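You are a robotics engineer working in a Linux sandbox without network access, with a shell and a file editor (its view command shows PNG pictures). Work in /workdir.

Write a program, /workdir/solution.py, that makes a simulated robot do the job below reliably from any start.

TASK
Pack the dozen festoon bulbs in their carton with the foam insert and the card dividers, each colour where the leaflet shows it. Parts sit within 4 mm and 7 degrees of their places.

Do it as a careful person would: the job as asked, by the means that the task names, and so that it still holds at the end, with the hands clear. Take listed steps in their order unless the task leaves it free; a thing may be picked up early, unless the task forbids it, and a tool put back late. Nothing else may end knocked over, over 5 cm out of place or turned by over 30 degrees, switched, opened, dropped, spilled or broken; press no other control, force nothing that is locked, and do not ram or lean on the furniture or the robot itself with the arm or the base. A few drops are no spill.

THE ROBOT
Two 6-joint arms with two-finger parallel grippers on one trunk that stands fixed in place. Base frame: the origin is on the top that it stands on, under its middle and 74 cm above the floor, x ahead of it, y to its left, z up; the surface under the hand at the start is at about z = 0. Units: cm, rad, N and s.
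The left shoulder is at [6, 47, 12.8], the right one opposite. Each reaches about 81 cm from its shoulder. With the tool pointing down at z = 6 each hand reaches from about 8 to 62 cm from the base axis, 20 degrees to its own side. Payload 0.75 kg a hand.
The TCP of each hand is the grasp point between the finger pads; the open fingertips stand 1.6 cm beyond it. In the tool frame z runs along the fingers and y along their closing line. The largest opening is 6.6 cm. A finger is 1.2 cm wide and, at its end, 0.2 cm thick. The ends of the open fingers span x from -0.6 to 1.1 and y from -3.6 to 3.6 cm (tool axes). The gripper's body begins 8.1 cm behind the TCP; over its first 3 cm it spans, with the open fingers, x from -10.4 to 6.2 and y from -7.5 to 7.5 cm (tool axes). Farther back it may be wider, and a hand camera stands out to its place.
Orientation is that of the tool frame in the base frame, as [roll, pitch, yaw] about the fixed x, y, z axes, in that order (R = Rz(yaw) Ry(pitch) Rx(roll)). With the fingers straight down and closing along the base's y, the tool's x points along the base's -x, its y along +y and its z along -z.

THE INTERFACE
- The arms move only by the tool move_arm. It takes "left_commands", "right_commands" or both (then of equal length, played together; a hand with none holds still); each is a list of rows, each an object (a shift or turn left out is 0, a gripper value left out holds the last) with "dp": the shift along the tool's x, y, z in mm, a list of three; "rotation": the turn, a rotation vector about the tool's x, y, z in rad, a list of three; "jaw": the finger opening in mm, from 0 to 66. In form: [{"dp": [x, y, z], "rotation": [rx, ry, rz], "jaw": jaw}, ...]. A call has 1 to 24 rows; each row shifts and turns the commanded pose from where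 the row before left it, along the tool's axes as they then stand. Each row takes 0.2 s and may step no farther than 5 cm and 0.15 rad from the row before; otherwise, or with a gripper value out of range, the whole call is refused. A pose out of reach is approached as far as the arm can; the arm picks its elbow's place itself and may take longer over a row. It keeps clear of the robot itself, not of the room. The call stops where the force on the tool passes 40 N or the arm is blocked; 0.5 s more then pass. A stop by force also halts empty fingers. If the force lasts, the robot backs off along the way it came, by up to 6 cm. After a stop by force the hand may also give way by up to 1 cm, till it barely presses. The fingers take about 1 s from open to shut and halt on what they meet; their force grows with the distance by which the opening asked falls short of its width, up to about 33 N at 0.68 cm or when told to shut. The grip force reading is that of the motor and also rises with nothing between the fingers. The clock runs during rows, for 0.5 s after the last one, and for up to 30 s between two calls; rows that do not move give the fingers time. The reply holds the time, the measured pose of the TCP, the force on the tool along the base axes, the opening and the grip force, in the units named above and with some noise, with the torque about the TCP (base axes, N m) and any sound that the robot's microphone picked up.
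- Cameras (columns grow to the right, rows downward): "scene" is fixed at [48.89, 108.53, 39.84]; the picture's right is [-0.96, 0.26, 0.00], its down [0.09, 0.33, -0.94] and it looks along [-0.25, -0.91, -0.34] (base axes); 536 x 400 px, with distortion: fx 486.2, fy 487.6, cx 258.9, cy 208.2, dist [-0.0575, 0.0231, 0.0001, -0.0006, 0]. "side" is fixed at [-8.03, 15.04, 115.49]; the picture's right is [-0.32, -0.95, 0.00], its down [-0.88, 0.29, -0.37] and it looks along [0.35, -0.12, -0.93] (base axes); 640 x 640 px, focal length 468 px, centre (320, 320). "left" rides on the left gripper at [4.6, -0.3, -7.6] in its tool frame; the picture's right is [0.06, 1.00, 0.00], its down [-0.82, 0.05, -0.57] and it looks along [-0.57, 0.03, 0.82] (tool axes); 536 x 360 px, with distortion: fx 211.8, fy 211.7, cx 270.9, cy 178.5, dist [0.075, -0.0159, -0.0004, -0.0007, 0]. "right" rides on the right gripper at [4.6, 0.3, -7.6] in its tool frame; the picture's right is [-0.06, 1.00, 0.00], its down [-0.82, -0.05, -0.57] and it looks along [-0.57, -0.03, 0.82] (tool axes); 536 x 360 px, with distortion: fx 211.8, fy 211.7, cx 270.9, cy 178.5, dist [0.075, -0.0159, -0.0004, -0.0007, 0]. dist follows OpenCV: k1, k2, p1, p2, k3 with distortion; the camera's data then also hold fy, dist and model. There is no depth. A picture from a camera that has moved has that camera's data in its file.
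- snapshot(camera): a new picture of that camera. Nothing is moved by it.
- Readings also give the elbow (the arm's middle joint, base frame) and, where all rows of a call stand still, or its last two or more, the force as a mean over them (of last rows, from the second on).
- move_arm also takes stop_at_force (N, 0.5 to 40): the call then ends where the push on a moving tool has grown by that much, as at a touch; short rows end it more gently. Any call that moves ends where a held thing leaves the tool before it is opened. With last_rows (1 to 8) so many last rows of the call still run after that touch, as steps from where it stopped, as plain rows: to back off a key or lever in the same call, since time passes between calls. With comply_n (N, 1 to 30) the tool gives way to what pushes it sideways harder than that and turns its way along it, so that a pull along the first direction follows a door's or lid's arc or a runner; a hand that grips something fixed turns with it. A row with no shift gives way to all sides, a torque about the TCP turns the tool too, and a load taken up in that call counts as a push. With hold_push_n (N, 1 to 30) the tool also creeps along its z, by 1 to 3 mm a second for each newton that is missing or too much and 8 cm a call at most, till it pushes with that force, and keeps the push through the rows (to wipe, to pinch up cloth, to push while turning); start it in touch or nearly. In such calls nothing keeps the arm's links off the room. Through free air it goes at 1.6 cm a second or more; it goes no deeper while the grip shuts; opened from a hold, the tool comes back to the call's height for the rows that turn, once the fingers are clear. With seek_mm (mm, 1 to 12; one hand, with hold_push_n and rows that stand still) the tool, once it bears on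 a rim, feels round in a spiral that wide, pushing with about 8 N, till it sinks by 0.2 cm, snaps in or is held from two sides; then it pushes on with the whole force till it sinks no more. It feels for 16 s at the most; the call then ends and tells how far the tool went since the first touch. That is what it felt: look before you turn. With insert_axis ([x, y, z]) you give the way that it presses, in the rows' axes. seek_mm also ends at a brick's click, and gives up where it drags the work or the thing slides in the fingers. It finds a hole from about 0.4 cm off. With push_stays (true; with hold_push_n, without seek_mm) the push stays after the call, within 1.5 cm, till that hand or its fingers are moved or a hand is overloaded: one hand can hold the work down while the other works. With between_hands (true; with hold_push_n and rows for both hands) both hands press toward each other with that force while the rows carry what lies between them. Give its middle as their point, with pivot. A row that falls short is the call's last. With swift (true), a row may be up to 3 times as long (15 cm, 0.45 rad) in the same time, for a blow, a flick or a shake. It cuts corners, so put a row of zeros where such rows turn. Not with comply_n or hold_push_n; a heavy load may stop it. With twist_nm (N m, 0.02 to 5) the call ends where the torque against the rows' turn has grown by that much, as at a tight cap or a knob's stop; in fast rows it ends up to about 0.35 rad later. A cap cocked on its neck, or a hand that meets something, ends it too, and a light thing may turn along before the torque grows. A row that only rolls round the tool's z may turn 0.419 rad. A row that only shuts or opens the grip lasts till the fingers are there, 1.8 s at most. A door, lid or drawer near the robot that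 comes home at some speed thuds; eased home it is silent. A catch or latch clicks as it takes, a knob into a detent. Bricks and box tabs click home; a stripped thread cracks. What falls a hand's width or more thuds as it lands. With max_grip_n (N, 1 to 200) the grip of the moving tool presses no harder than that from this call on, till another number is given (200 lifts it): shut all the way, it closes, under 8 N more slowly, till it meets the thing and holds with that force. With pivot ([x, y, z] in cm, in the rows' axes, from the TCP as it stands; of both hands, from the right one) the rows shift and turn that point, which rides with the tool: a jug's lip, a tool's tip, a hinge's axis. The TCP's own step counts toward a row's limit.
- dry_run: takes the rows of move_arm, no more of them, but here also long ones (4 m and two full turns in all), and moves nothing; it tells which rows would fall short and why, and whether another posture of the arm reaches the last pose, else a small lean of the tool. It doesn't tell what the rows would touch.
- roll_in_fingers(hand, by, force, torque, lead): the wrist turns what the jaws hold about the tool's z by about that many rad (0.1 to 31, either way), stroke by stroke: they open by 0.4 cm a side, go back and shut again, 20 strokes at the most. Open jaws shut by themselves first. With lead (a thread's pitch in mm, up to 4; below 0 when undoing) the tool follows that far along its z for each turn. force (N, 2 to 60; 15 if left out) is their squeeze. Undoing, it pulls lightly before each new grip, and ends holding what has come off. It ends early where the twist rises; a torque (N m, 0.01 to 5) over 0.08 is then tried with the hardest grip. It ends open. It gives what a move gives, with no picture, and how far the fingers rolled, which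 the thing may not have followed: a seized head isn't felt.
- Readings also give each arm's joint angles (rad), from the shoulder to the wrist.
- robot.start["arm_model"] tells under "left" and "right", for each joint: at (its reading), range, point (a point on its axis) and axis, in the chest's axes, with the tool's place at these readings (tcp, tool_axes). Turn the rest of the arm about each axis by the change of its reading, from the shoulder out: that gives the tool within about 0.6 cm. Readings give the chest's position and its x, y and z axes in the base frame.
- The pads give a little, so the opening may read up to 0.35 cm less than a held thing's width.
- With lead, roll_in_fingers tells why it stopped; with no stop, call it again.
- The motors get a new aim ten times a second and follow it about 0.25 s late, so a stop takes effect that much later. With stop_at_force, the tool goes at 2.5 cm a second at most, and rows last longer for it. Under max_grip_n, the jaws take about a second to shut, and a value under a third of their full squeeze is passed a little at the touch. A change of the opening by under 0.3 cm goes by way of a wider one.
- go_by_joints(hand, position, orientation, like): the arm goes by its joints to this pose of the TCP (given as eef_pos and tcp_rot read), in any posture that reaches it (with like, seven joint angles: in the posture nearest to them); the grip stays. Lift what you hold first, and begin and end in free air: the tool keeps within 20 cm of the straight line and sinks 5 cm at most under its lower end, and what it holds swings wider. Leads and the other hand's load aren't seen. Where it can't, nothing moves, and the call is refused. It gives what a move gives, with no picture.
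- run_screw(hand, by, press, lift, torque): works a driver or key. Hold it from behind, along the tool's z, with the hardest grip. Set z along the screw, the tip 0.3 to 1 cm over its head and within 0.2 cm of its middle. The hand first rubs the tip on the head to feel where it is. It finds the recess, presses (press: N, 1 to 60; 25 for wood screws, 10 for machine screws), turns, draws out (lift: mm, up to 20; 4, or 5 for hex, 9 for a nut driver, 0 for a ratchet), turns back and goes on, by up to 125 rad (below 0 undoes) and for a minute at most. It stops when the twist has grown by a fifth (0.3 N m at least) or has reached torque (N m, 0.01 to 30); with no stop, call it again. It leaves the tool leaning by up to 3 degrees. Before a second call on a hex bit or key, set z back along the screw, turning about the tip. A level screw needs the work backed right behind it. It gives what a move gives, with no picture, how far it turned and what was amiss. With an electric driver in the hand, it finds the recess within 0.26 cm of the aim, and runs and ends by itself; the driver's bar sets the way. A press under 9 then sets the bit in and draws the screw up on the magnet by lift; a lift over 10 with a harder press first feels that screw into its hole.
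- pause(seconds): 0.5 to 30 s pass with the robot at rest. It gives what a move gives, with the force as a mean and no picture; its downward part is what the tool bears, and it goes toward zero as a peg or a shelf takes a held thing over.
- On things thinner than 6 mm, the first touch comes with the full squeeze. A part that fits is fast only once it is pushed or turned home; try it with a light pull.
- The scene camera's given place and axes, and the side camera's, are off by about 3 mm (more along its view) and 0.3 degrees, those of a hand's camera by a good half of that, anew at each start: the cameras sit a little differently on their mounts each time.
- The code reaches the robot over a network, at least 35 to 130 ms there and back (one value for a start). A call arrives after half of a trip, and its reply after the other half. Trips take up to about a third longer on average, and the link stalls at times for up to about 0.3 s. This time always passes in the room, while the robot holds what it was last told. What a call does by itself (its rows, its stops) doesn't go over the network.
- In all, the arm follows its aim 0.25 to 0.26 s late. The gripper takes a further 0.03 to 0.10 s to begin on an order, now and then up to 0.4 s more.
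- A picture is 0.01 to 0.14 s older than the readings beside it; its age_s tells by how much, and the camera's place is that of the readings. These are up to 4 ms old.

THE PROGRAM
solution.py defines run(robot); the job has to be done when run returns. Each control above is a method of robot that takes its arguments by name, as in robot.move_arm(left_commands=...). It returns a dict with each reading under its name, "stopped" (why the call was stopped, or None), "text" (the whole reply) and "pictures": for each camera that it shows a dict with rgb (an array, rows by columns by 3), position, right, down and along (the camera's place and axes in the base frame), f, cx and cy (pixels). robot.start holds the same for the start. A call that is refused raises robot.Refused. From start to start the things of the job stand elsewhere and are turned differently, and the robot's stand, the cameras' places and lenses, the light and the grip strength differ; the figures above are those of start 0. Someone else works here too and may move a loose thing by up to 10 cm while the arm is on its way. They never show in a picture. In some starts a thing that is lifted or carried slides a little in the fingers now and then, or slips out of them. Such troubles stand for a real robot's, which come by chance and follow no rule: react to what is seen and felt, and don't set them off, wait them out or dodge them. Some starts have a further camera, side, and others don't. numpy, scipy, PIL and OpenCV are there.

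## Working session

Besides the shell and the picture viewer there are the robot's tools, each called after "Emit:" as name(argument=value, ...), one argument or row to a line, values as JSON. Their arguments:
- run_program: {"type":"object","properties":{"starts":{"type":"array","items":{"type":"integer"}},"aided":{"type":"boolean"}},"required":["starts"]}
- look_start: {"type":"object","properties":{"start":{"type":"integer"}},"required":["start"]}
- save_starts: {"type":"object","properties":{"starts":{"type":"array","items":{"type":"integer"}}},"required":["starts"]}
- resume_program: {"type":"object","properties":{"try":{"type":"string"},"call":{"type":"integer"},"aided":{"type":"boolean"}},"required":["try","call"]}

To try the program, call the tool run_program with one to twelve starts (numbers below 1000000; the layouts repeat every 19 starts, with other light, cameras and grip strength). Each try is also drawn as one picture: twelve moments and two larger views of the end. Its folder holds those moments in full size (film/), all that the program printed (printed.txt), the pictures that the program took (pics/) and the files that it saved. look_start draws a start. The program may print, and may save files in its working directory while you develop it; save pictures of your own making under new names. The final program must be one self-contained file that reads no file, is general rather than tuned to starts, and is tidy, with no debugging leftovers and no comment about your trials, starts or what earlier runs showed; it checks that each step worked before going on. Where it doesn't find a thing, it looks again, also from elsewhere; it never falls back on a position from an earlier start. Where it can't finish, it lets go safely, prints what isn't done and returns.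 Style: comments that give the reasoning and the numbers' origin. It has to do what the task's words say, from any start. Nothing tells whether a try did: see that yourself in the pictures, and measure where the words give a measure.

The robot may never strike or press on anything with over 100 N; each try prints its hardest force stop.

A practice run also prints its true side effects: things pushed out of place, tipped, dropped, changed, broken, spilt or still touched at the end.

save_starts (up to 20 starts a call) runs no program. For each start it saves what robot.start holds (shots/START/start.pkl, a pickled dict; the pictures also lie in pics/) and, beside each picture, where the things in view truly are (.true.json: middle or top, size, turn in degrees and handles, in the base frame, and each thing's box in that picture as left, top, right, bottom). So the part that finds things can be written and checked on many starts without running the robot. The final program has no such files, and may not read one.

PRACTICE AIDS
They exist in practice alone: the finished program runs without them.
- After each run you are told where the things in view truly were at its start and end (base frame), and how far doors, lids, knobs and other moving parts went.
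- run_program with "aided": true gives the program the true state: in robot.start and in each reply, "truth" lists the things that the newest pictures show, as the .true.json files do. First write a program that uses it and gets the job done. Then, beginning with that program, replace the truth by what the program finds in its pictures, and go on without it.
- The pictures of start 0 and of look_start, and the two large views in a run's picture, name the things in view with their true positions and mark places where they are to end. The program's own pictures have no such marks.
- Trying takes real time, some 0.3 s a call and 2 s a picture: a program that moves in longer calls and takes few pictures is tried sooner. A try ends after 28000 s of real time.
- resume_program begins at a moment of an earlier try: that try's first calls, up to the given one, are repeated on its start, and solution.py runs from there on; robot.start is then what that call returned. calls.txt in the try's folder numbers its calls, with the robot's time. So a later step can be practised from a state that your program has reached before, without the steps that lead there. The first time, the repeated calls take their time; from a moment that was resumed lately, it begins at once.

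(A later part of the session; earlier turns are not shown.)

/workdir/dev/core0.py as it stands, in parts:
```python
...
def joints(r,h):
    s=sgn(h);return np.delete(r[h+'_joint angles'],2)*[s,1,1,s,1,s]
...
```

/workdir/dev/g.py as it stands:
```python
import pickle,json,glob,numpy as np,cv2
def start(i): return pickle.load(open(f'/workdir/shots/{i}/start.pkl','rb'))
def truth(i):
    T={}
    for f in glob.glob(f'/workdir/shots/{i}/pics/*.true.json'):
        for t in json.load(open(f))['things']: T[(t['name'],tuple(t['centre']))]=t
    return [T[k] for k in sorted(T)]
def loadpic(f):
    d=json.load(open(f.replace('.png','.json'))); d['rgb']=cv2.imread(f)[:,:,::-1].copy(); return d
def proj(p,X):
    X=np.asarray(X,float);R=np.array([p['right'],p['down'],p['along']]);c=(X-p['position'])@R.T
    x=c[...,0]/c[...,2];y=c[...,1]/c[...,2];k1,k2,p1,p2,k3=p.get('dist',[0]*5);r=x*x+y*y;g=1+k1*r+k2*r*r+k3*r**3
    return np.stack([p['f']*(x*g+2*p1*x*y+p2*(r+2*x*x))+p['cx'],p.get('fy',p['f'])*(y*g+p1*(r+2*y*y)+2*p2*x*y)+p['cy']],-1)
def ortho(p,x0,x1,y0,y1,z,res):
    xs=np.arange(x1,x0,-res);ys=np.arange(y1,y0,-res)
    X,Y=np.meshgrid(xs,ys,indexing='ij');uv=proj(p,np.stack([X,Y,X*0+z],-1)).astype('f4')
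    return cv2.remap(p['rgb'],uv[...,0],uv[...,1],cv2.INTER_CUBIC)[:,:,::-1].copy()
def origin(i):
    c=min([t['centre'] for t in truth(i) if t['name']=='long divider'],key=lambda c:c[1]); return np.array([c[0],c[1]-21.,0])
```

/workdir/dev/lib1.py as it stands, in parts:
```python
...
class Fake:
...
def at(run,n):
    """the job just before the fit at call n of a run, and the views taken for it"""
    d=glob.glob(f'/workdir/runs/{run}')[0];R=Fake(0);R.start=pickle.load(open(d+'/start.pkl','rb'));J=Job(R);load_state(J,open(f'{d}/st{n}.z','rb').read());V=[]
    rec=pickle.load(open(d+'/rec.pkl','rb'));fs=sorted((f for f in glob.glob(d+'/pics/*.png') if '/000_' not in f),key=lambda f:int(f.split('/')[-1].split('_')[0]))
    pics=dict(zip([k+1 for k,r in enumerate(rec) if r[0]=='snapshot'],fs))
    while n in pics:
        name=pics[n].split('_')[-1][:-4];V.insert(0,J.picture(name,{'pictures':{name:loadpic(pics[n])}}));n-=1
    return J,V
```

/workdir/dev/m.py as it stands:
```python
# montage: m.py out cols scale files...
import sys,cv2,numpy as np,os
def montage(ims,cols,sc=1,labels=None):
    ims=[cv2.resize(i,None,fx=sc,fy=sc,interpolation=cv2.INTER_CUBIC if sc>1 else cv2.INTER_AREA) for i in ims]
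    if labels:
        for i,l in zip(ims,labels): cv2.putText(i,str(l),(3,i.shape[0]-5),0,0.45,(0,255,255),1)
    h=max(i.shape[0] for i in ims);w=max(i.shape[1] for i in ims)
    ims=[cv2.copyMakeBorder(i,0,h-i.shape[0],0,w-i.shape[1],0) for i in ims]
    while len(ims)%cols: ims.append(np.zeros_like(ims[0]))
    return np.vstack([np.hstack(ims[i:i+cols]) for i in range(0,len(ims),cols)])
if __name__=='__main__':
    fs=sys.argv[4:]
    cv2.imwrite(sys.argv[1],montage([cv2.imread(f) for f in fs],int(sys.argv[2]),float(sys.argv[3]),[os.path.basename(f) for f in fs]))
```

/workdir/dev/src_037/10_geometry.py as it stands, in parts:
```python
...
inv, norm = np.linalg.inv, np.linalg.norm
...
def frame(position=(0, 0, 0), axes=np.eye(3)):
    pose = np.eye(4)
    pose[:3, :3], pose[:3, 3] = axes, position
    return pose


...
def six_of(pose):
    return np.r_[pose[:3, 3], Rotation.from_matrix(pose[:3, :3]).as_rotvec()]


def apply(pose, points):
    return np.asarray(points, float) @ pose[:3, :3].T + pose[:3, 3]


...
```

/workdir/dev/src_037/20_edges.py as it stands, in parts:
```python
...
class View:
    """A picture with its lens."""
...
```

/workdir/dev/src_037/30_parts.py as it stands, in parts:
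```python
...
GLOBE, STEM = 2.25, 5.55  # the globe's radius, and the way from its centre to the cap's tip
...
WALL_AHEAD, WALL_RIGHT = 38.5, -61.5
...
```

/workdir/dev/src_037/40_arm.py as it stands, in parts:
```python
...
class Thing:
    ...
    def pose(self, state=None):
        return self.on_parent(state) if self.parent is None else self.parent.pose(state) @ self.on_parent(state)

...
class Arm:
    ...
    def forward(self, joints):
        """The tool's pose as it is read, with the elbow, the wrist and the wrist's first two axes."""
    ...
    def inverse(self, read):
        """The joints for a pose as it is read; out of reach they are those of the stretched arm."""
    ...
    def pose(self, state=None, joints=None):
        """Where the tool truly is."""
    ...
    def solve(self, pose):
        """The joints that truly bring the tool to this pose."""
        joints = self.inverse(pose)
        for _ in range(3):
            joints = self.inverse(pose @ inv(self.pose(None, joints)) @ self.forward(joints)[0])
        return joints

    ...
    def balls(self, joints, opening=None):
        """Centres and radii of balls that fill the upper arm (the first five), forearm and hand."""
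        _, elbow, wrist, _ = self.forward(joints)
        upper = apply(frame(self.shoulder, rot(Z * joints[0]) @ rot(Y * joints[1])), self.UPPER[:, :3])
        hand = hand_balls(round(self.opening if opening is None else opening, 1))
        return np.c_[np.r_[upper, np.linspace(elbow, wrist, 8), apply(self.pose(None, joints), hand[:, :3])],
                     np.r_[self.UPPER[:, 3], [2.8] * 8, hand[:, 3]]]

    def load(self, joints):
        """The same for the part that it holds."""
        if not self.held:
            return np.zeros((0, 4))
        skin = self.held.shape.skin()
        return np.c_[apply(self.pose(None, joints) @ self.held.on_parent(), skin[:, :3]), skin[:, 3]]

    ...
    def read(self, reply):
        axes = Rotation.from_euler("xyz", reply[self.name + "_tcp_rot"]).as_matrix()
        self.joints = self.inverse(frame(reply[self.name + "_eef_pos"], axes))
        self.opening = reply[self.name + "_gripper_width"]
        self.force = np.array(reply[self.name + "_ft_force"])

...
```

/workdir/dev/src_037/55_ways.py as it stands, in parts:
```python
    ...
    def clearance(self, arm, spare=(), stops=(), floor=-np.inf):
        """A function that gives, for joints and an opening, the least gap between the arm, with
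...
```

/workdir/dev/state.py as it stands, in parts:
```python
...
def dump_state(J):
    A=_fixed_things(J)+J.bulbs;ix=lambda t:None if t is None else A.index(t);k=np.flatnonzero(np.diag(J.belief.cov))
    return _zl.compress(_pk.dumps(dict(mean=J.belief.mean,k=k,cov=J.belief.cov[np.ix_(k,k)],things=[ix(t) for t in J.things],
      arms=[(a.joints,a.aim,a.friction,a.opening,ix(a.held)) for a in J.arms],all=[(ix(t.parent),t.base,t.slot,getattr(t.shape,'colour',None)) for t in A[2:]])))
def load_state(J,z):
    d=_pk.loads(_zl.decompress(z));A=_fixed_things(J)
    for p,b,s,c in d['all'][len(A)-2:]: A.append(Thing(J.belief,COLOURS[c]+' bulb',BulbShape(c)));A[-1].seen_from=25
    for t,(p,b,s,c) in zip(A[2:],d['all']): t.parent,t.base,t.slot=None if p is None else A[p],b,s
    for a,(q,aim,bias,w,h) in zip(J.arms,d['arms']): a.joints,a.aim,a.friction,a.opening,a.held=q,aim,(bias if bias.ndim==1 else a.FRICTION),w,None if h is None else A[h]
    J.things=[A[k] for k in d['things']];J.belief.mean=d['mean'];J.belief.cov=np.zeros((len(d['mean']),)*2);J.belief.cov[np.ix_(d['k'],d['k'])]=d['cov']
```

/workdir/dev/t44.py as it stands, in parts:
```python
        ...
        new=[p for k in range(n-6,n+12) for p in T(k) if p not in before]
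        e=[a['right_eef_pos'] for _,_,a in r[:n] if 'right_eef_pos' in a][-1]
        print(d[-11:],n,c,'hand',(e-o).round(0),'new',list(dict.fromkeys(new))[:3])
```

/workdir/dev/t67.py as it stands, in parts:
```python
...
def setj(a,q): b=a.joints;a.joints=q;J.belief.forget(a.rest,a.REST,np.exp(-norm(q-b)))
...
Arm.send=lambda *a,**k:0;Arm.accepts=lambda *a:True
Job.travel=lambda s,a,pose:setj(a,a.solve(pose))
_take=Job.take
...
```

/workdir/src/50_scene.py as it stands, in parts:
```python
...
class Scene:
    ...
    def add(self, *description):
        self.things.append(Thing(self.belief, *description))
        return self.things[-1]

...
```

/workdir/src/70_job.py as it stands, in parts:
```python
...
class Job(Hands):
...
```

```bash
cd /workdir; cat src/55_ways.py; sed -n 92,232p src/40_arm.py; python - <<'EOF'
import glob
s=273
fs=sorted(glob.glob(f'/workdir/runs/038_start{s}/pics/*.png'),key=lambda f:int(f.split('/')[-1].split('_')[0]))
print(s,' '.join(f.split('/')[-1].split('_')[0]+f.split('_')[-1][0] for f in fs if 330<int(f.split('/')[-1].split('_')[0])))
EOF
grep -l "blocked" runs/*/printed.txt | while read f; do echo $f $(grep -o "blocked ([^)]*)" $f | sort | uniq -c); done
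```

```text
    # Room to move

    def clearance(self, arm, spare=(), stops=(), floor=-np.inf):
        """A function that gives, for joints and an opening, the least gap between the arm, with
        what it holds, and everything but the spared things. The other arm counts where it is and
        at its coming stops."""
        others = [(thing.shape, inv(thing.pose())) for thing in self.things if thing not in (*spare, arm.held)]
        partner = np.vstack([arm.other.balls(joints) for joints in (arm.other.joints, *stops)])

        def gap(joints, opening=None):
            balls = np.r_[arm.balls(joints, opening), arm.load(joints)]
            room = np.min([shape.distance(apply(back, balls[:, :3])) for shape, back in others], axis=0) - balls[:, 3]
            # The upper arm strays only a third as far from its way as the hand does.
            gaps = [3 * room[:5].min(), room[5:].min(), (balls[:, 2] - balls[:, 3]).min() - floor]
            pairs = [(balls[13:], balls[:5])] + [(balls, partner)] * (arm.other not in spare)
            return min(gaps + [(cdist(a[:, :3], b[:, :3]) - a[:, 3:] - b[:, 3]).min() - 1.5 for a, b in pairs])

        return gap

    def travel(self, arm, pose):
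        """Take the tool to a pose by the shortest way that keeps clear of everything, and above
        the bulbs' height, since someone may have moved one."""
        gap, ends = self.clearance(arm, floor=STEM + GLOBE), [arm.joints, arm.solve(pose)]
        if self.clearance(arm)(ends[1]) < 0 or not arm.allows(ends[1], 0.3):
            raise Trouble(f"the {arm.name} arm has no room where it is to go")
        tight = [(arm.pose(None, joints)[:3, 3], gap(joints)) for joints in ends]
        nodes = list(ends)
        for joints, pull, height in itertools.product(np.linspace(*ends, 5), (0, 0.4, 1), (0, 5, 11, 18)):
            drawn_in = joints + pull * (arm.home - joints) * [0, 1, 1, 1, 1, 0]
            nodes += [arm.inverse(raised(arm.forward(drawn_in)[0], height))]
        nodes += [np.r_[swing[0], arm.home[1:5], joints[5]] for joints in ends for swing in (joints, arm.home)]
        nodes = np.array(ends + [joints for joints in nodes[2:] if arm.allows(joints)])

        @functools.lru_cache(None)
        def free(a, b):
            # 2.5 cm of room, except close to an end that has less.
            for joints in np.linspace(nodes[a], nodes[b], int(abs(nodes[b] - nodes[a]).max() / 0.03) + 3)[1:]:
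                place = arm.pose(None, joints)[:3, 3]
                if gap(joints) < min(2.5, *(least - 0.3 + 0.2 * norm(place - end) for end, least in tight)):
                    return False
            return True

        lengths = cdist(nodes, nodes, w=[1, 1, 1, 0.3, 0.3, 0.1]) + 0.1
        while True:
            previous, route = dijkstra(lengths, indices=0, return_predecessors=True)[1], [1]
            if previous[1] < 0:
                raise Trouble(f"the {arm.name} arm finds no free way")
            while route[0]:
                route.insert(0, previous[route[0]])
            blocked = next((leg for leg in zip(route, route[1:]) if not free(*leg)), None)
            if not blocked:
                break
            lengths[blocked] = np.inf
        for node in route[1:]:
            arm.swing(nodes[node])

    def viewpoints(self, arm, target, options, stops=()):
        """The free poses from which the hand's camera sees the target past its fingers.
        An option is a heading, a lean and a distance."""
        gap = self.clearance(arm, stops=stops, floor=STEM + GLOBE)
        for heading, lean, distance in options:
            axes = tool_axes(heading, lean)
            pose = frame(target - axes @ (arm.mount[:3, 3] + distance * rot(-0.22 * Y) @ Z), axes)
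            joints = arm.solve(pose)
            if arm.allows(joints) and gap(joints) > 3:
                yield pose

    def look_at(self, arm, target, options):
        """Go to the first of these viewpoints that is free, if there is one."""
        for pose in itertools.islice(self.viewpoints(arm, target, options), 1):
            self.travel(arm, pose)
class Arm:
    # How far each joint stays behind its aim for gravity and for friction, from moves in both directions.
    SAG = np.array([0, -0.0065, -0.005, 0, 0, 0])
    FRICTION = np.array([0.0015, 0.012, 0.007, 0.002, 0.003, 0.003])
    # How closely a joint that is moved comes to where it should.
    SCATTER = np.array([0.0012, 0.003, 0.003, 0.002, 0.0025, 0.003])
    # What the calibration leaves unexplained; it changes over about a radian of joint travel.
    REST = np.array([0.06, 0.06, 0.06, 0.0025, 0.0025, 0.0025])
    # Balls that fill the upper arm. Its wide end comes close to a wall, so that has 1.2 cm to spare.
    UPPER = np.array([[0, 0, 14, 2.8], [0, 0, 18, 2.8], [0, 0, 22, 2.8], [4, -3, 30, 4.7], [4, 3, 30, 4.7]])

    def __init__(self, robot, name, belief):
        self.robot, self.name, self.belief = robot, name, belief
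        model = robot.start["arm_model"][name]
        points = np.array(model["point"]) + robot.start["chest position"]
        self.shoulder = points[1]
        self.upper, self.fore = norm(points[3] - points[1]), norm(points[5] - points[3])
        self.hand = norm(np.array(model["tcp"]) - model["point"][5])
        self.crook = np.arctan2(6, 30)  # the upper arm is 30 cm long, with the elbow 6 cm to its side
        self.limits = np.delete(model["range"], 2, axis=0)
        # Errors of the readings: the foot's pose, the joints' zeros, their sag under gravity, the rest.
        self.slot = belief.add(np.r_[[1.0] * 3, [0.01] * 3, 0.015, 0.025, 0.025, [0.06] * 3, [0.008] * 4])
        self.rest = belief.add(self.REST)
        self.known = (None, None)
        self.held = self.gripped_at = self.other = None
        self.read(robot.start)
        self.friction = self.FRICTION
        self.aim = self.joints + self.lag(self.joints, np.zeros(6))  # the joints of the commanded pose
        self.home = self.inverse(frame(self.shoulder * [1, 0.85, 0] + [30, 0, 23], tool_axes(0)))
        self.mount = inv(self.forward(self.joints)[0]) @ View(robot.start["pictures"][name]).told
        self.camera = Thing(belief, name, None, self, self.mount, [0.13, 0.13, 0.22] + [0.003] * 3)
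        self.fingers = Thing(belief, "fingers", FingerShape(self), self)
        # The fingertips lie only some millimetres from where they are read, however the joints err.
        for azimuth, reach in ((0, 30), (0.5, 45), (1, 30)):
            heading = -np.sign(self.shoulder[1]) * azimuth
            read = frame(self.shoulder + rot(Z * heading) @ X * reach, tool_axes(heading))
            joints = self.inverse(read)
            belief.learn(lambda state: self.pose(state, joints)[:3, 3] - read[:3, 3], 0.9)

    # Kinematics. The six joints count in the same sense for both arms.

    def forward(self, joints):
        """The tool's pose as it is read, with the elbow, the wrist and the wrist's first two axes."""
        swing = rot(Z * joints[0])
        elbow = self.shoulder + swing @ rot(Y * (joints[1] + self.crook)) @ Z * self.upper
        fore = swing @ rot(Y * (joints[1] + joints[2])) @ rot(Z * joints[3])
        wrist = elbow + fore[:, 2] * self.fore
        axes = fore @ rot(Y * joints[4]) @ rot(Z * joints[5])
        return frame(wrist + axes[:, 2] * self.hand, axes), elbow, wrist, fore

    def inverse(self, read):
        """The joints for a pose as it is read; out of reach they are those of the stretched arm."""
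        wrist = read[:3, 3] - read[:3, 2] * self.hand - self.shoulder
        span = np.clip(norm(wrist), 1, self.upper + self.fore - 1e-6)
        azimuth = np.arctan2(wrist[1], wrist[0])
        slope = angle_between(wrist, Z) - np.arccos((self.upper ** 2 + span ** 2 - self.fore ** 2) / (2 * self.upper * span))
        bend = np.arccos((span ** 2 - self.upper ** 2 - self.fore ** 2) / (2 * self.upper * self.fore))
        rest = (rot(Z * azimuth) @ rot(Y * (slope + bend))).T @ read[:3, :3]
        return np.array([azimuth, slope - self.crook, bend + self.crook, np.arctan2(rest[1, 2], rest[0, 2]),
                         np.arccos(np.clip(rest[2, 2], -1, 1)), np.arctan2(rest[2, 1], -rest[2, 0])])

    def pose(self, state=None, joints=None):
        """Where the tool truly is."""
        state = self.belief.mean if state is None else state
        joints = self.joints if joints is None else joints
        errors, rest = state[self.slot], state[self.rest]
        key = errors.tobytes() + rest.tobytes() + joints.tobytes()
        if key != self.known[0]:
            read, elbow, wrist, fore = self.forward(joints)
            outward, pull = rot(Z * joints[0])[:, 0], np.array([-read[1, 2], read[0, 2], 0])
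            load = [(wrist - self.shoulder) @ outward / 40, (wrist - elbow) @ outward / 30,
                    pull @ fore[:, 2], pull @ fore[:, 1]]
            bent = joints + errors[6:12]
            bent[1:5] += errors[12:] * load
            self.known = key, small_move(errors[:6]) @ self.forward(bent)[0] @ small_move(rest)
        return self.known[1]

    def solve(self, pose):
        """The joints that truly bring the tool to this pose."""
        joints = self.inverse(pose)
        for _ in range(3):
            joints = self.inverse(pose @ inv(self.pose(None, joints)) @ self.forward(joints)[0])
        return joints

    def allows(self, joints, margin=1.0):
        """Inside the limits, and far enough from a straight elbow or wrist to be steered finely.
        Plans keep the whole margin, so that corrections can use part of it."""
        room = np.r_[joints - self.limits[:, 0], self.limits[:, 1] - joints, 1.7 - abs(joints[3])].min()
        return bool(min(room / 0.12, (joints[2] - self.crook) / 0.36, joints[4] / 0.3) > margin)

    def outward(self, point):
        """The way from the shoulder's upright axis to a point."""
        return (point - self.shoulder) * [1, 1, 0]

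    def bearing(self, point):
        x, y, _ = self.outward(point)
        return np.arctan2(y, x)

    def berth(self, pose):
        """How far the hand, with the space between its fingers, stays from that axis."""
        balls = np.r_[hand_balls(OPEN), hand_balls(0)]
        return (norm(self.outward(apply(pose, balls[:, :3])), axis=1) - balls[:, 3]).min()

    def leant(self, pose):
        """The pose, leant about the TCP towards the shoulder as far as it takes to be in reach,
        and moved out of a cone round the arm's own base."""
        out = self.outward(pose[:3, 3])
        place = pose[:3, 3] + unit(out) * max(min(7 + pose[2, 3] / 2, 16) - norm(out), 0)
        poses = (frame(place, rot(unit(np.cross(out, Z)) * lean) @ pose[:3, :3]) for lean in np.arange(0, 0.8, 0.03))
        return next((pose for pose in poses if self.allows(self.solve(pose), 0.8)), frame(place, pose[:3, :3]))

    def accepts(self, poses):
        """Whether the controller, which keeps the hand up to 4 cm off the robot, lets it go through these poses."""
        first = self.solve(poses[0])
        above = np.r_[first[0], self.home[1:5], first[5]]
        path = [*np.linspace(self.aim, above, 9), *np.linspace(above, first, 9)[1:], *map(self.solve, poses[1:])]
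        rows = rows_through([self.forward(joints)[0] for joints in path])
        return "fall short" not in self.robot.dry_run(**{self.name + "_commands": rows})["text"]

    def balls(self, joints, opening=None):
        """Centres and radii of balls that fill the upper arm (the first five), forearm and hand."""
        _, elbow, wrist, _ = self.forward(joints)
        upper = apply(frame(self.shoulder, rot(Z * joints[0]) @ rot(Y * joints[1])), self.UPPER[:, :3])
        hand = hand_balls(round(self.opening if opening is None else opening, 1))
        return np.c_[np.r_[upper, np.linspace(elbow, wrist, 8), apply(self.pose(None, joints), hand[:, :3])],
                     np.r_[self.UPPER[:, 3], [2.8] * 8, hand[:, 3]]]

    def load(self, joints):
        """The same for the part that it holds."""
        if not self.held:
            return np.zeros((0, 4))
        skin = self.held.shape.skin()
        return np.c_[apply(self.pose(None, joints) @ self.held.on_parent(), skin[:, :3]), skin[:, 3]]

    # Moving

    def read(self, reply):
        axes = Rotation.from_euler("xyz", reply[self.name + "_tcp_rot"]).as_matrix()
        self.joints = self.inverse(frame(reply[self.name + "_eef_pos"], axes))
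        self.opening = reply[self.name + "_gripper_width"]
        self.force = np.array(reply[self.name + "_ft_force"])
273 331r 333r 335r 337r 341r 344r 347r 351r 357r 359r 361r 364r 375r 382r 385r 387r 393r 394l 397r 398l 405r 406l 411l 412r 414r 417r 421r 425r 430r 431l 434r 435l 440r 441l 447l 448r 450r 453r 455r 458r 462r 463l 465r 466l 475r 476l 481l 482r 484r 487r 489r 492r 498r 499l 501r 502l 507r 508l 513l 514r 517r 520r 522r 525r 529r 530l 532r 533l 542r 543l 548l 549r 551r 555r 557r 559r 563r 564l 566r 567l 572r 573l 578l 579r 589r 592r 594r 596r 600r 601l 603r 604l 610r 611l 616l 617r 620r 623r 625r 628r 633r 634l 636r 637l 641r 642l 647l 648r 655r 658r 660r 663r 670r 671l 673r 674l 681r 682l 688l 689r 692r 695r 697r 699r 706r 707l 718r 722r 724r 727r 732r 733l 735r 736l 742r 743l 748l 749r 751r 754r 756r 758r 763r 764l 766r 767l 772r 773l 779l 780r 782r 785r 787r 789r 794r 795l 797r 798l 802r 803l 808l 809r 813r 825r 827r 829r 831r
runs/007_start13/printed.txt 1 blocked (upper arm on something outside)
runs/014_start20/printed.txt 1 blocked (upper arm on something outside)
runs/014_start32/printed.txt 1 blocked (upper arm on something outside)
runs/019_start31/printed.txt
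runs/038_start273/printed.txt 1 blocked (upper arm on something outside)
```

```bash
cd /workdir; cat > dev/t70.py <<'EOF'
exec(open('/workdir/dev/lib1.py').read())
d='/workdir/runs/'+sys.argv[1];J=Job(Fake(0));a=J.right
fs=sorted(glob.glob(d+'/pics/*_right.png'),key=lambda f:int(f.split('/')[-1].split('_')[0]))
for f in fs:
    n=int(f.split('/')[-1].split('_')[0])
    if any(int(l)<=n<=int(h) for l,h in (r.split('-') for r in sys.argv[2:])):
        q=a.inverse(View(loadpic(f)).told@inv(a.mount));b=a.balls(q)[:5];print(n,q,a.forward(q)[0][:3,3],'upper y %.1f x %.1f'%((b[:,1]-b[:,3]).min(),(b[:,0]-b[:,3]).min()))
EOF
python dev/t70.py 038_start273 330-394 579-596 648-663 688-728; python - <<'EOF'
L=[l.split() for l in open(f'/workdir/runs/038_start273/calls.txt')]
p=0;o=[]
for l in L:
    t=float(l[1]);o.append('s' if l[3][0]=='s' else ' %s:%.1f '%(l[0],t-p));p=t
print(''.join(o[325:392]));print(''.join(o[550:570]));print(''.join(o[645:685]))
EOF
```

```text
331 [ 0.397 -0.056  1.653  0.05   1.623  1.176] [ 35.795 -33.434  22.404] upper y -53.6 x 2.1
333 [ 1.272 -0.28   1.883  0.052  1.613  1.257] [ 12.662 -21.858  22.431] upper y -56.8 x -2.9
335 [0.27  0.525 0.825 0.049 1.875 1.041] [ 51.843 -33.335  22.433] upper y -49.7 x 10.0
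337 [0.006 0.432 0.982 0.051 1.813 0.788] [ 51.921 -45.738  22.33 ] upper y -54.6 x 9.1
341 [ 1.079  0.638  0.667  0.206  1.604 -0.488] [28.896  4.4   22.175] upper y -42.4 x 7.1
344 [ 0.706 -0.508  2.075  0.05   1.652  0.678] [ 19.897 -33.851  22.159] upper y -61.2 x -9.1
347 [-0.066 -0.422  2.322  0.038  0.832 -0.013] [ 35.498 -48.403  14.612] upper y -54.1 x -7.5
351 [-0.076 -0.212  2.36   0.056  0.584 -0.026] [ 38.61  -48.881   8.723] upper y -54.5 x -1.4
357 [-0.077 -0.316  2.217  0.051  0.828 -0.021] [ 38.73  -48.771  15.15 ] upper y -54.3 x -4.4
359 [ 0.835 -0.017  1.607  0.045  1.633  1.618] [ 28.072 -21.314  22.417] upper y -51.1 x 1.4
361 [0.268 0.528 0.824 0.052 1.876 0.243] [ 51.873 -33.375  22.342] upper y -49.7 x 10.0
364 [ 0.034 -0.689  2.182  0.05   1.724  0.816] [ 19.908 -45.536  22.195] upper y -55.2 x -14.8
375 [ 0.625  0.205  1.601 -0.049  1.885  2.944] [ 31.459 -29.775  16.928] upper y -48.3 x 5.5
382 [ 0.645  0.19   1.844 -0.046  1.688  2.927] [ 28.495 -31.232  11.032] upper y -48.3 x 5.3
385 [ 0.635  0.192  1.962 -0.045  1.563  2.928] [ 27.285 -32.427   7.829] upper y -48.4 x 5.4
387 [ 0.634  0.194  1.962 -0.045  1.568  2.928] [ 27.242 -32.5     7.852] upper y -48.4 x 5.4
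393 [ 0.97   0.841  0.516 -0.041  1.342  0.172] [42.946  5.523 16.653] upper y -41.2 x 9.1
579 [ 0.992  0.551  1.025 -0.022  1.307  0.196] [36.935 -0.436 15.748] upper y -43.7 x 7.2
589 [ 1.72  -0.473  2.289 -0.308  1.354  1.461] [  8.804 -25.904  15.898] upper y -62.2 x -0.2
592 [ 1.624 -0.361  2.42  -0.354  1.099  1.473] [ 10.999 -25.003   9.924] upper y -58.7 x -1.3
594 [ 1.573 -0.268  2.474 -0.395  0.945  1.499] [ 12.171 -24.445   6.538] upper y -55.8 x -1.7
596 [ 1.574 -0.265  2.477 -0.403  0.944  1.507] [ 12.281 -24.541   6.426] upper y -55.7 x -1.7
648 [ 0.961  0.442  1.194 -0.275  1.642  1.745] [ 36.488 -12.773  16.354] upper y -44.9 x 6.6
655 [ 0.32  -0.022  2.012 -0.089  1.859  2.887] [ 25.311 -42.387  15.609] upper y -53.5 x 2.7
658 [ 0.291 -0.044  2.234 -0.104  1.659  2.898] [ 22.099 -44.336  10.515] upper y -53.8 x 2.3
660 [ 0.268 -0.025  2.351 -0.117  1.536  2.9  ] [ 20.137 -45.535   7.48 ] upper y -53.7 x 2.7
663 [ 0.274 -0.025  2.351 -0.119  1.545  2.899] [ 20.01  -45.524   7.596] upper y -53.7 x 2.7
689 [ 0.902  0.904  0.486  0.714  1.719 -1.39 ] [30.932  5.399 16.841] upper y -41.2 x 10.0
692 [-0.008  0.217  1.732  0.126  1.744 -1.132] [ 35.81  -44.772  12.85 ] upper y -54.8 x 6.2
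695 [ 0.031  0.226  1.937  0.097  1.531 -1.163] [ 32.957 -44.224   7.038] upper y -54.4 x 6.3
697 [ 0.039  0.247  2.035  0.104  1.408 -1.162] [ 31.432 -43.978   3.88 ] upper y -54.3 x 6.6
699 [ 0.039  0.247  2.037  0.104  1.405 -1.162] [ 31.417 -43.968   3.808] upper y -54.3 x 6.6
706 [ 1.598  0.798  1.104 -0.833  1.806  1.423] [19.115 -1.241  8.867] upper y -39.8 x -2.4
718 [ 1.267  0.122  1.677  0.065  1.077 -0.077] [18.103 -4.612 15.799] upper y -48.2 x 0.7
722 [ 1.253  0.253  1.698  0.08   0.904 -0.101] [19.436 -2.122 10.108] upper y -46.5 x 2.0
724 [ 1.255  0.344  1.69   0.088  0.832 -0.105] [19.678 -0.92   6.42 ] upper y -45.3 x 2.8
727 [ 1.254  0.339  1.688  0.082  0.839 -0.104] [19.79  -0.984  6.692] upper y -45.4 x 2.7
 326:1.3  327:5.3  328:6.1  329:0.9  330:0.1  331:0.0  332:0.1  333:0.1  334:5.8  335:5.2 s 337:3.1  338:0.8  339:0.7  340:0.9  341:1.3 s 343:1.9  344:0.8 s 346:2.1 s 348:2.5  349:2.0  350:4.3  351:5.4  352:4.0 ss 355:4.4 ss 358:2.8  359:0.8  360:0.7  361:0.8  362:0.8  363:0.7 ss 366:4.2  367:2.2  368:1.7  369:1.4 ss 372:7.9 s 374:2.7  375:1.3 s 377:1.8  378:0.8 s 380:1.0  381:0.9  382:1.8 s 384:2.5  385:2.2  386:3.5  387:4.5 ss 390:4.5  391:0.8 s
 551:5.7 ss 554:4.5 ss 557:3.3  558:0.8  559:0.8  560:0.8  561:0.8 ss 564:3.6  565:2.2  566:1.0  567:1.3 ss 570:5.1 
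s 647:2.1 s 649:2.5  650:2.2  651:5.6  652:5.0  653:2.9 ss 656:1.5  657:0.8  658:0.8  659:0.7  660:1.4  661:2.0  662:2.0  663:1.4  664:5.2  665:3.2 s 667:2.9  668:0.7  669:1.4 s 671:1.9 s 673:1.0  674:1.7 s 676:2.4  677:2.0  678:2.4  679:3.5 ss 682:6.6 ss 685:4.6 
```

```bash
cd /workdir; sed -n '292,337p' runs/038_start273/calls.txt | awk '{printf "%s:%s%.1f ", $1,substr($4,1,1), $2-p; p=$2}'; echo; sed -n '322,326p' runs/038_start273/calls.txt; ls runs/038_start273/film; ls runs/038_start273/pics | sort -V | awk -F_ '$1>=357 && $1<=376' | tr '\n' ' '; P=runs/038_start273/pics; python dev/m.py v/a.png 4 0.85 $P/344_right.png $P/347_right.png $P/351_right.png $P/357_right.png $P/359_right.png $P/361_right.png $P/364_right.png $P/375_right.png
```

```text
292:s429.7 293:m7.3 294:m3.8 295:s0.3 296:m5.7 297:s0.1 298:m7.9 299:s0.0 300:m4.0 301:s0.1 302:m7.3 303:m3.9 304:s0.1 305:m7.4 306:m1.4 307:s0.1 308:m6.6 309:m3.2 310:s0.1 311:m2.9 312:m1.4 313:s0.0 314:m2.1 315:m2.1 316:m1.0 317:m1.2 318:m5.1 319:s0.6 320:m5.7 321:s0.1 322:m5.3 323:s0.0 324:m6.7 325:s0.0 326:d1.3 327:m5.3 328:m6.1 329:d0.9 330:d0.1 331:d0.0 332:d0.1 333:d0.1 334:m5.8 335:m5.2 336:s0.0 337:m3.1 
322 516.5 s move_arm
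323 516.5 s snapshot
324 523.2 s move_arm
325 523.2 s snapshot
326 524.5 s dry_run
00_0s.png
01_53s.png
02_94s.png
03_140s.png
04_196s.png
05_286s.png
06_441s.png
07_614s.png
08_802s.png
09_938s.png
10_1098s.png
11_1279s.png
357_right.json 357_right.png 359_right.json 359_right.png 361_right.json 361_right.png 364_right.json 364_right.png 375_right.json 375_right.png 
```

View /workdir/v/a.png

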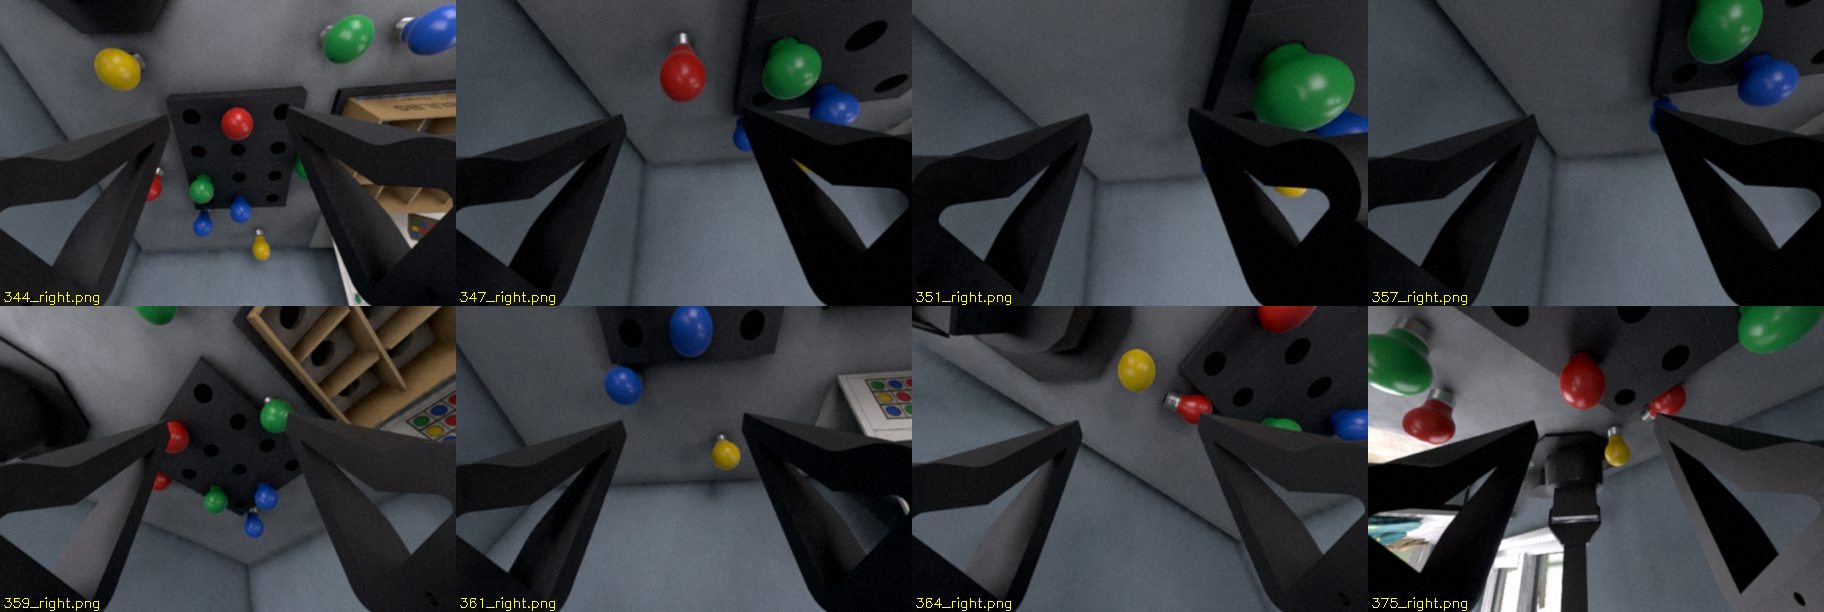

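```bash
cd /workdir; python - <<'EOF'
s=open('dev/t67.py').read()
s=s.replace("Job.travel=lambda s,a,pose:setj(a,a.solve(pose))",'''_travel=Job.travel
def travel(s,a,pose):
    n=int(fs[0].split('/')[-1].split('_')[0])
    if n>=int(sys.argv[2]) and a is s.right:
        pickle.dump((dump_state(s),pose),open('/tmp/trav.pkl','wb'));print('bench',six_of(s.bench.pose()));print('errors',s.belief.mean[a.slot]);print(a.joints,a.solve(pose));sys.exit()
    setj(a,a.solve(pose))
Job.travel=travel''')
open('dev/t71.py','w').write(s)
EOF
time python dev/t71.py 038_start273 375 | tail -6
cat > dev/t72.py <<'EOF'
exec(open('/workdir/dev/lib1.py').read())
J=Job(Fake(0));st,pose=pickle.load(open('/tmp/trav.pkl','rb'));load_state(J,st);a=J.right
gap=J.clearance(a,floor=STEM+GLOBE)
def follow(s,path,free=True):
    print('leg',len(path))
    for q in path:
        b=a.balls(q)[:5];print('  ',q,'wall gap %.2f'%((apply(inv(J.bench.pose()),b[:,:3])[:,1]-b[:,3]).min()-WALL_RIGHT),'gap %.2f'%gap(q))
    s.joints=path[-1]
Arm.follow=follow
J.travel(a,pose)
EOF
python dev/t72.py
```

```text
s/317_left.png short divider turned 0.01 axis [ 0.009 -0.001  1.   ] foot [9.113 6.096 2.892] in hand [ 1.631 -0.009  3.707]
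  far /331_right.png 16.2
Trying again: the red bulb is not where it was.
bench [36.09  -2.272  0.     0.     0.     0.004]
errors [-1.347 -0.326 -0.41  -0.006 -0.004 -0.002  0.018  0.006 -0.005 -0.047 -0.087  0.033  0.003  0.002  0.002  0.001]
[ 0.034 -0.689  2.182  0.05   1.724  0.816] [ 0.52  -0.784  2.533  0.093  0.979 -0.116]
leg 24
   [ 0.042 -0.69   2.188  0.051  1.713  0.802] wall gap 8.59 gap 8.19
   [ 0.05  -0.692  2.194  0.052  1.699  0.785] wall gap 8.45 gap 8.25
   [ 0.06  -0.694  2.201  0.053  1.684  0.766] wall gap 8.29 gap 8.32
   [ 0.073 -0.696  2.21   0.054  1.665  0.742] wall gap 8.08 gap 8.42
   [ 0.088 -0.699  2.222  0.055  1.641  0.712] wall gap 7.83 gap 8.56
   [ 0.107 -0.703  2.235  0.057  1.612  0.676] wall gap 7.53 gap 8.74
   [ 0.129 -0.707  2.251  0.059  1.579  0.634] wall gap 7.17 gap 8.81
   [ 0.154 -0.712  2.269  0.061  1.54   0.586] wall gap 6.75 gap 8.79
   [ 0.182 -0.718  2.289  0.063  1.497  0.533] wall gap 6.28 gap 8.81
   [ 0.212 -0.724  2.311  0.066  1.451  0.474] wall gap 5.77 gap 8.89
   [ 0.244 -0.73   2.334  0.069  1.402  0.413] wall gap 5.23 gap 8.71
   [ 0.277 -0.736  2.357  0.072  1.352  0.35 ] wall gap 4.67 gap 8.22
   [ 0.31  -0.743  2.381  0.075  1.301  0.287] wall gap 4.11 gap 7.78
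   [ 0.342 -0.749  2.404  0.078  1.252  0.226] wall gap 3.56 gap 7.37
   [ 0.372 -0.755  2.426  0.08   1.206  0.168] wall gap 3.04 gap 7.02
   [ 0.4   -0.76   2.446  0.083  1.163  0.114] wall gap 2.56 gap 6.73
   [ 0.426 -0.765  2.464  0.085  1.124  0.066] wall gap 2.13 gap 6.49
   [ 0.447 -0.769  2.48   0.087  1.091  0.024] wall gap 1.76 gap 5.37
   [ 0.466 -0.773  2.493  0.089  1.062 -0.012] wall gap 1.44 gap 4.42
   [ 0.481 -0.776  2.504  0.09   1.038 -0.041] wall gap 1.18 gap 3.63
   [ 0.494 -0.778  2.514  0.091  1.019 -0.065] wall gap 0.97 gap 3.00
   [ 0.504 -0.78   2.521  0.092  1.004 -0.085] wall gap 0.80 gap 2.48
   [ 0.513 -0.782  2.527  0.093  0.99  -0.101] wall gap 0.65 gap 2.05
   [ 0.52  -0.784  2.533  0.093  0.979 -0.116] wall gap 0.52 gap 1.66
real	1m27.730s
user	2m21.926s
sys	0m0.842s
```

```bash
cd /workdir; cat > dev/t73.py <<'EOF'
exec(open('/workdir/dev/lib1.py').read())
import json
J=Job(Fake(0));a=J.right
CY=[3,3,3,-2,-2,-2,3,-2,-7,-2,-2,3,3,-2,-2,-7,None,-2,-2];CY[16]=round(origin(16)[1]+3);print(CY[16])
def g(q,L): b=a.balls(q)[:5];return (b[:,1]-b[:,3]).min()-(CY[L]-61.5)
rows=[]
for d in sorted(glob.glob('/workdir/runs/*_start*')):
    try: L=int(d.split('start')[-1].split('_')[0])%19
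    except: continue
    run=d.split('/')[-1]
    if os.path.exists(d+'/rec.pkl'):
        try:
          for r in pickle.load(open(d+'/rec.pkl','rb')):
            r=r[2]
            if 'right_eef_pos' in r:
                a.read(r);x=g(a.joints,L)
                if x<3: rows.append((run,L,*a.joints[:2],x,norm(a.force),'upper' in str(r.get('stopped'))))
        except Exception as e: print(run,repr(e)[:50])
    else:
        for f in glob.glob(d+'/pics/*_right.json'):
            p=json.load(open(f));T=frame(p['position'],Rotation.from_matrix(np.array([p[k] for k in('right','down','along')]).T).as_matrix());q=a.inverse(T@inv(a.mount));x=g(q,L)
            if x<3: rows.append((run,L,*q[:2],x,-1,False))
pickle.dump(rows,open('/tmp/wall.pkl','wb'))
f=lambda r:'%s L%d q %.2f %.2f gap %.2f F%.0f %s'%r
print('007_13',g(np.array([1.267,-.564,2,0,1,0]),13),' 273',g(np.array([.52,-.784,2,0,1,0]),7))
for r in rows:
    if r[-1]: print(f(r))
for lo in np.arange(-.2,2.2,.2):
    s=sorted((r for r in rows if lo<=r[2]<lo+.2),key=lambda r:r[4]);seen=set();o=[]
    for r in s:
        if r[0] not in seen: seen.add(r[0]);o.append(f(r)[:-6])
    print('%.1f'%lo,' | '.join(o[:4]))
EOF
python dev/t73.py
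```

```text
-2Traceback (most recent call last):
  File "/workdir/dev/t73.py", line 11, in <module>
    if os.path.exists(d+'/rec.pkl'):
       ^^
NameError: name 'os' is not defined. Did you mean: '_s'? Or did you forget to import 'os'?
```

```bash
cd /workdir; sed -i 's/^import json/import json,os/' dev/t73.py; python dev/t73.py
```

```text
-2
007_13 -1.1744927402512246  273 0.07822338930570538
014_start20 L1 q 0.89 -0.38 gap -0.87 F5 True
014_start32 L13 q 1.32 -0.56 gap -1.23 F1 True
-0.2 
0.0 014_start20 L1 q 0.20 -0.89 gap -0.27 F6 | 037_start253 L6 q 0.13 -0.79 gap 1.42 F-1 | 033_start215 L6 q 0.13 -0.80 gap 1.44 F4 | 037_start247 L0 q 0.13 -0.80 gap 1.47 F-1
0.2 019_start40 L2 q 0.36 -0.65 gap -1.30 F9 | 014_start20 L1 q 0.25 -0.84 gap -0.95 F5 | 035_start228 L0 q 0.35 -0.51 gap 0.14 F4 | 020_start49 L11 q 0.38 -0.47 gap 0.28 F5
0.4 019_start40 L2 q 0.43 -0.56 gap -1.11 F4 | 024_start111 L16 q 0.55 -0.78 gap -0.34 F-1 | 019_start31 L12 q 0.42 -0.48 gap -0.14 F6 | 023_start77 L1 q 0.45 -0.46 gap -0.12 F7
0.6 019_start40 L2 q 0.72 -0.40 gap -0.75 F5 | 034_start232 L4 q 0.75 -0.65 gap -0.56 F-1 | 033_start213 L4 q 0.74 -0.65 gap -0.51 F5 | 037_start251 L4 q 0.73 -0.65 gap -0.44 F-1
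0.8 014_start20 L1 q 0.89 -0.38 gap -0.87 F | 005_start1 L1 q 0.81 -0.37 gap -0.33 F-1 | 031_start212 L3 q 0.81 -0.59 gap -0.01 F-1 | 023_start79 L3 q 0.81 -0.59 gap 0.08 F4
1.0 019_start35 L16 q 1.04 -0.55 gap -0.32 F6 | 031_start204 L14 q 1.20 -0.52 gap 0.10 F-1 | 038_start261 L14 q 1.19 -0.52 gap 0.10 F-1 | 024_start101 L6 q 1.16 -0.32 gap 0.33 F-1
1.2 014_start32 L13 q 1.32 -0.56 gap -1.23 F | 007_start13 L13 q 1.26 -0.56 gap -1.17 F-1 | 038_start259 L12 q 1.40 -0.35 gap -0.29 F-1 | 034_start234 L6 q 1.31 -0.34 gap -0.00 F-1
1.4 014_start24 L5 q 1.44 -0.54 gap -0.44 F6 | 036_start239 L11 q 1.46 -0.35 gap -0.10 F-1 | 031_start202 L12 q 1.41 -0.35 gap -0.07 F-1 | 024_start107 L12 q 1.41 -0.35 gap 0.01 F-1
1.6 034_start233 L5 q 1.61 -0.53 gap -0.03 F-1 | 033_start214 L5 q 1.61 -0.53 gap 0.05 F6 | 020_start62 L5 q 1.62 -0.53 gap 0.08 F5 | 037_start252 L5 q 1.61 -0.53 gap 0.09 F-1
1.8 036_start238 L10 q 1.98 -0.46 gap 1.54 F-1 | 033_start219 L10 q 1.97 -0.46 gap 1.64 F5 | 037_start257 L10 q 1.96 -0.46 gap 1.67 F-1 | 023_start86 L10 q 1.97 -0.46 gap 1.69 F6
2.0 
2.2 
```

```bash
cd /workdir; cat dev/sim.py; sed -n 272,293p src/70_job.py; ls shots | tr '\n' ' '
```

```text
# kinematic dry run: no pictures after the start, perfect moves; tests planning only
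import lib1
from lib1 import *
class Dry(Fake):
    def __init__(s,i):
        s.start=start(i);s.r={k:v for k,v in s.start.items()};s.n=0;s.rows=0
        s.T={h:frame(s.r[h+'_eef_pos'],Rotation.from_euler('xyz',s.r[h+'_tcp_rot']).as_matrix()) for h in('left','right')}
    def snapshot(s,camera): return s.start
    def dry_run(s,**k):
        (h,rows),=k.items();h=h.split('_')[0];T=s.T[h];P=[];s.dry=getattr(s,'dry',0)+1
        for row in rows: T=T@frame(np.array(row['dp'])/10,rot(row['rotation']));P.append(T)
        return {'text':'ok' if min(map(getattr(s.J,h).berth,P[-5:]))>10.9 else 'fall short'}
    def move_arm(s,**k):
        s.n+=1
        for h in s.T:
            for row in k.get(h+'_commands',[]):
                dp,ro=np.array(row.get('dp',[0,0,0]))/10,row.get('rotation',[0,0,0]);assert norm(dp)<5 and norm(ro)<.15
                s.T[h]=s.T[h]@frame(dp,rot(ro));s.rows+=1
                if 'jaw' in row: s.r[h+'_gripper_width']=row['jaw']/10 or s.width
            s.r[h+'_eef_pos']=s.T[h][:3,3];s.r[h+'_tcp_rot']=Rotation.from_matrix(s.T[h][:3,:3]).as_euler('xyz')
        return s.r
LY5,LY13=0,1.57
Arm.lag=lambda *a:0
def make(i):
    R=Dry(i);R.r['text']='';R.J=J=Job(R);V=[J.picture(n,R.start) for n in J.fixed+['left','right']]
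    J.spot_bench(V);J.spot_foam(V[:-2])
    for v in V: J.fit([v],J.landmarks())
    J.spot_leaflet(V)
    J.find_foam=lambda:0;J.fit=lambda views,things:{t:1 for t in things};J.picture=lambda n,t=None:V[-1];J.spot_bulbs=lambda v:None
    J.read_chart=lambda v:[0,1,2,3,2,3,0,1,1,0,3,2]
    for c,p,ax in pickle.load(open('bulbs.pkl','rb'))[i%19]:
        if p[2]<3: ax=rot(Z*{5:LY5,13:LY13}[i%19])@rot(Y*LYING);p=p+1.65*ax[:,2]
        b=J.add(COLOURS[c]+' bulb',BulbShape(c),J.bench,frame(p-origin(i)-[0,3,0],ax));b.seen_from=30
    tk=J.take
    def take(arm,part,*a,**k): R.width={'f':3.44,'l':.19,'s':.19}.get(part.name[0],4.4);return tk(arm,part,*a,**k)
    J.take=take
    return R,J
if __name__=='__main__':
  for i in map(int,sys.argv[1:]):
    R,J=make(i);t=time.time();J.survey=lambda w:0;import traceback;lib1.print=lambda *a:print(i,*a,[f.name for f in traceback.extract_tb(sys.exc_info()[2])]);sb=J.set_down;J.likeliest_axis=lambda *a:(Z,0)
    J.set_down=lambda arm:(sb(arm),print(i,'stand',arm.name,J.site.pose()[:3,3].round()))
    for what,*st in itertools.islice(J.steps(J.read_chart(0)),int(__import__("os").environ.get("N",99))):
        if not J.persist(*st,tries=3): print(i,'FAILED',what)
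    print(i,'done',R.n,R.rows,getattr(R,'dry',0),'%.0f s'%(time.time()-t),flush=True)
    def strain(self, arm, pose):
        """A small penalty for a twisted wrist, in cm of room."""
        return abs(arm.solve(pose)) @ [0, 0, 0, 0.15, 0, 0.05]

    def bulb_grips(self, arm, bulb, tilts, hold):
        """Poses that grip the bulb, for all headings and these leans and rolls, each with its merit."""
        gap, place = self.clearance(arm, (bulb, arm.other)), bulb.pose() @ frame(-hold.along * Z)
        out = unit(arm.outward(place[:3, 3]))
        for heading, (lean, roll) in itertools.product(arm.bearing(place[:3, 3]) + np.arange(24) * np.pi / 12, tilts):
            pose = globe_grip(place[:3, 3], heading, lean, roll)
            cap = -place[:3, 2] @ pose[:3, :3]
            # The pads stay off the neck, and the bulb's other end does not point up into the hand.
            if abs(cap[1]) > hold.slant or (cap[2] if hold.along else -cap[2]) > 0.3:
                continue
            lacking, tries = max(BERTH - arm.berth(pose), 0), sum(norm(pose - tried) < 0.7 for tried in self.tried)
            if lacking < leeway(arm, pose, hold) and tries < 3:
                room = self.workable(arm, gap, [frame(lacking * out) @ pose], hold.opening)
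                # Leant by 0.35 rad to the bulb, the hand's camera sees the cap past the globe.
                flaws = self.strain(arm, pose) + abs(cap[0] - 0.35) + 2 * abs(cap[1]) + 2 * lacking + tries
                if room > 0.15:
                    yield min(room, 1.2) - flaws, bulb, pose

0 1 10 100003 11 12 13 14 15 16 17 18 19 2 20 21 22 23 24 25 26 27 28 29 3 30 31 32 33 34 35 36 37 4 5 6 7 8 9 
```

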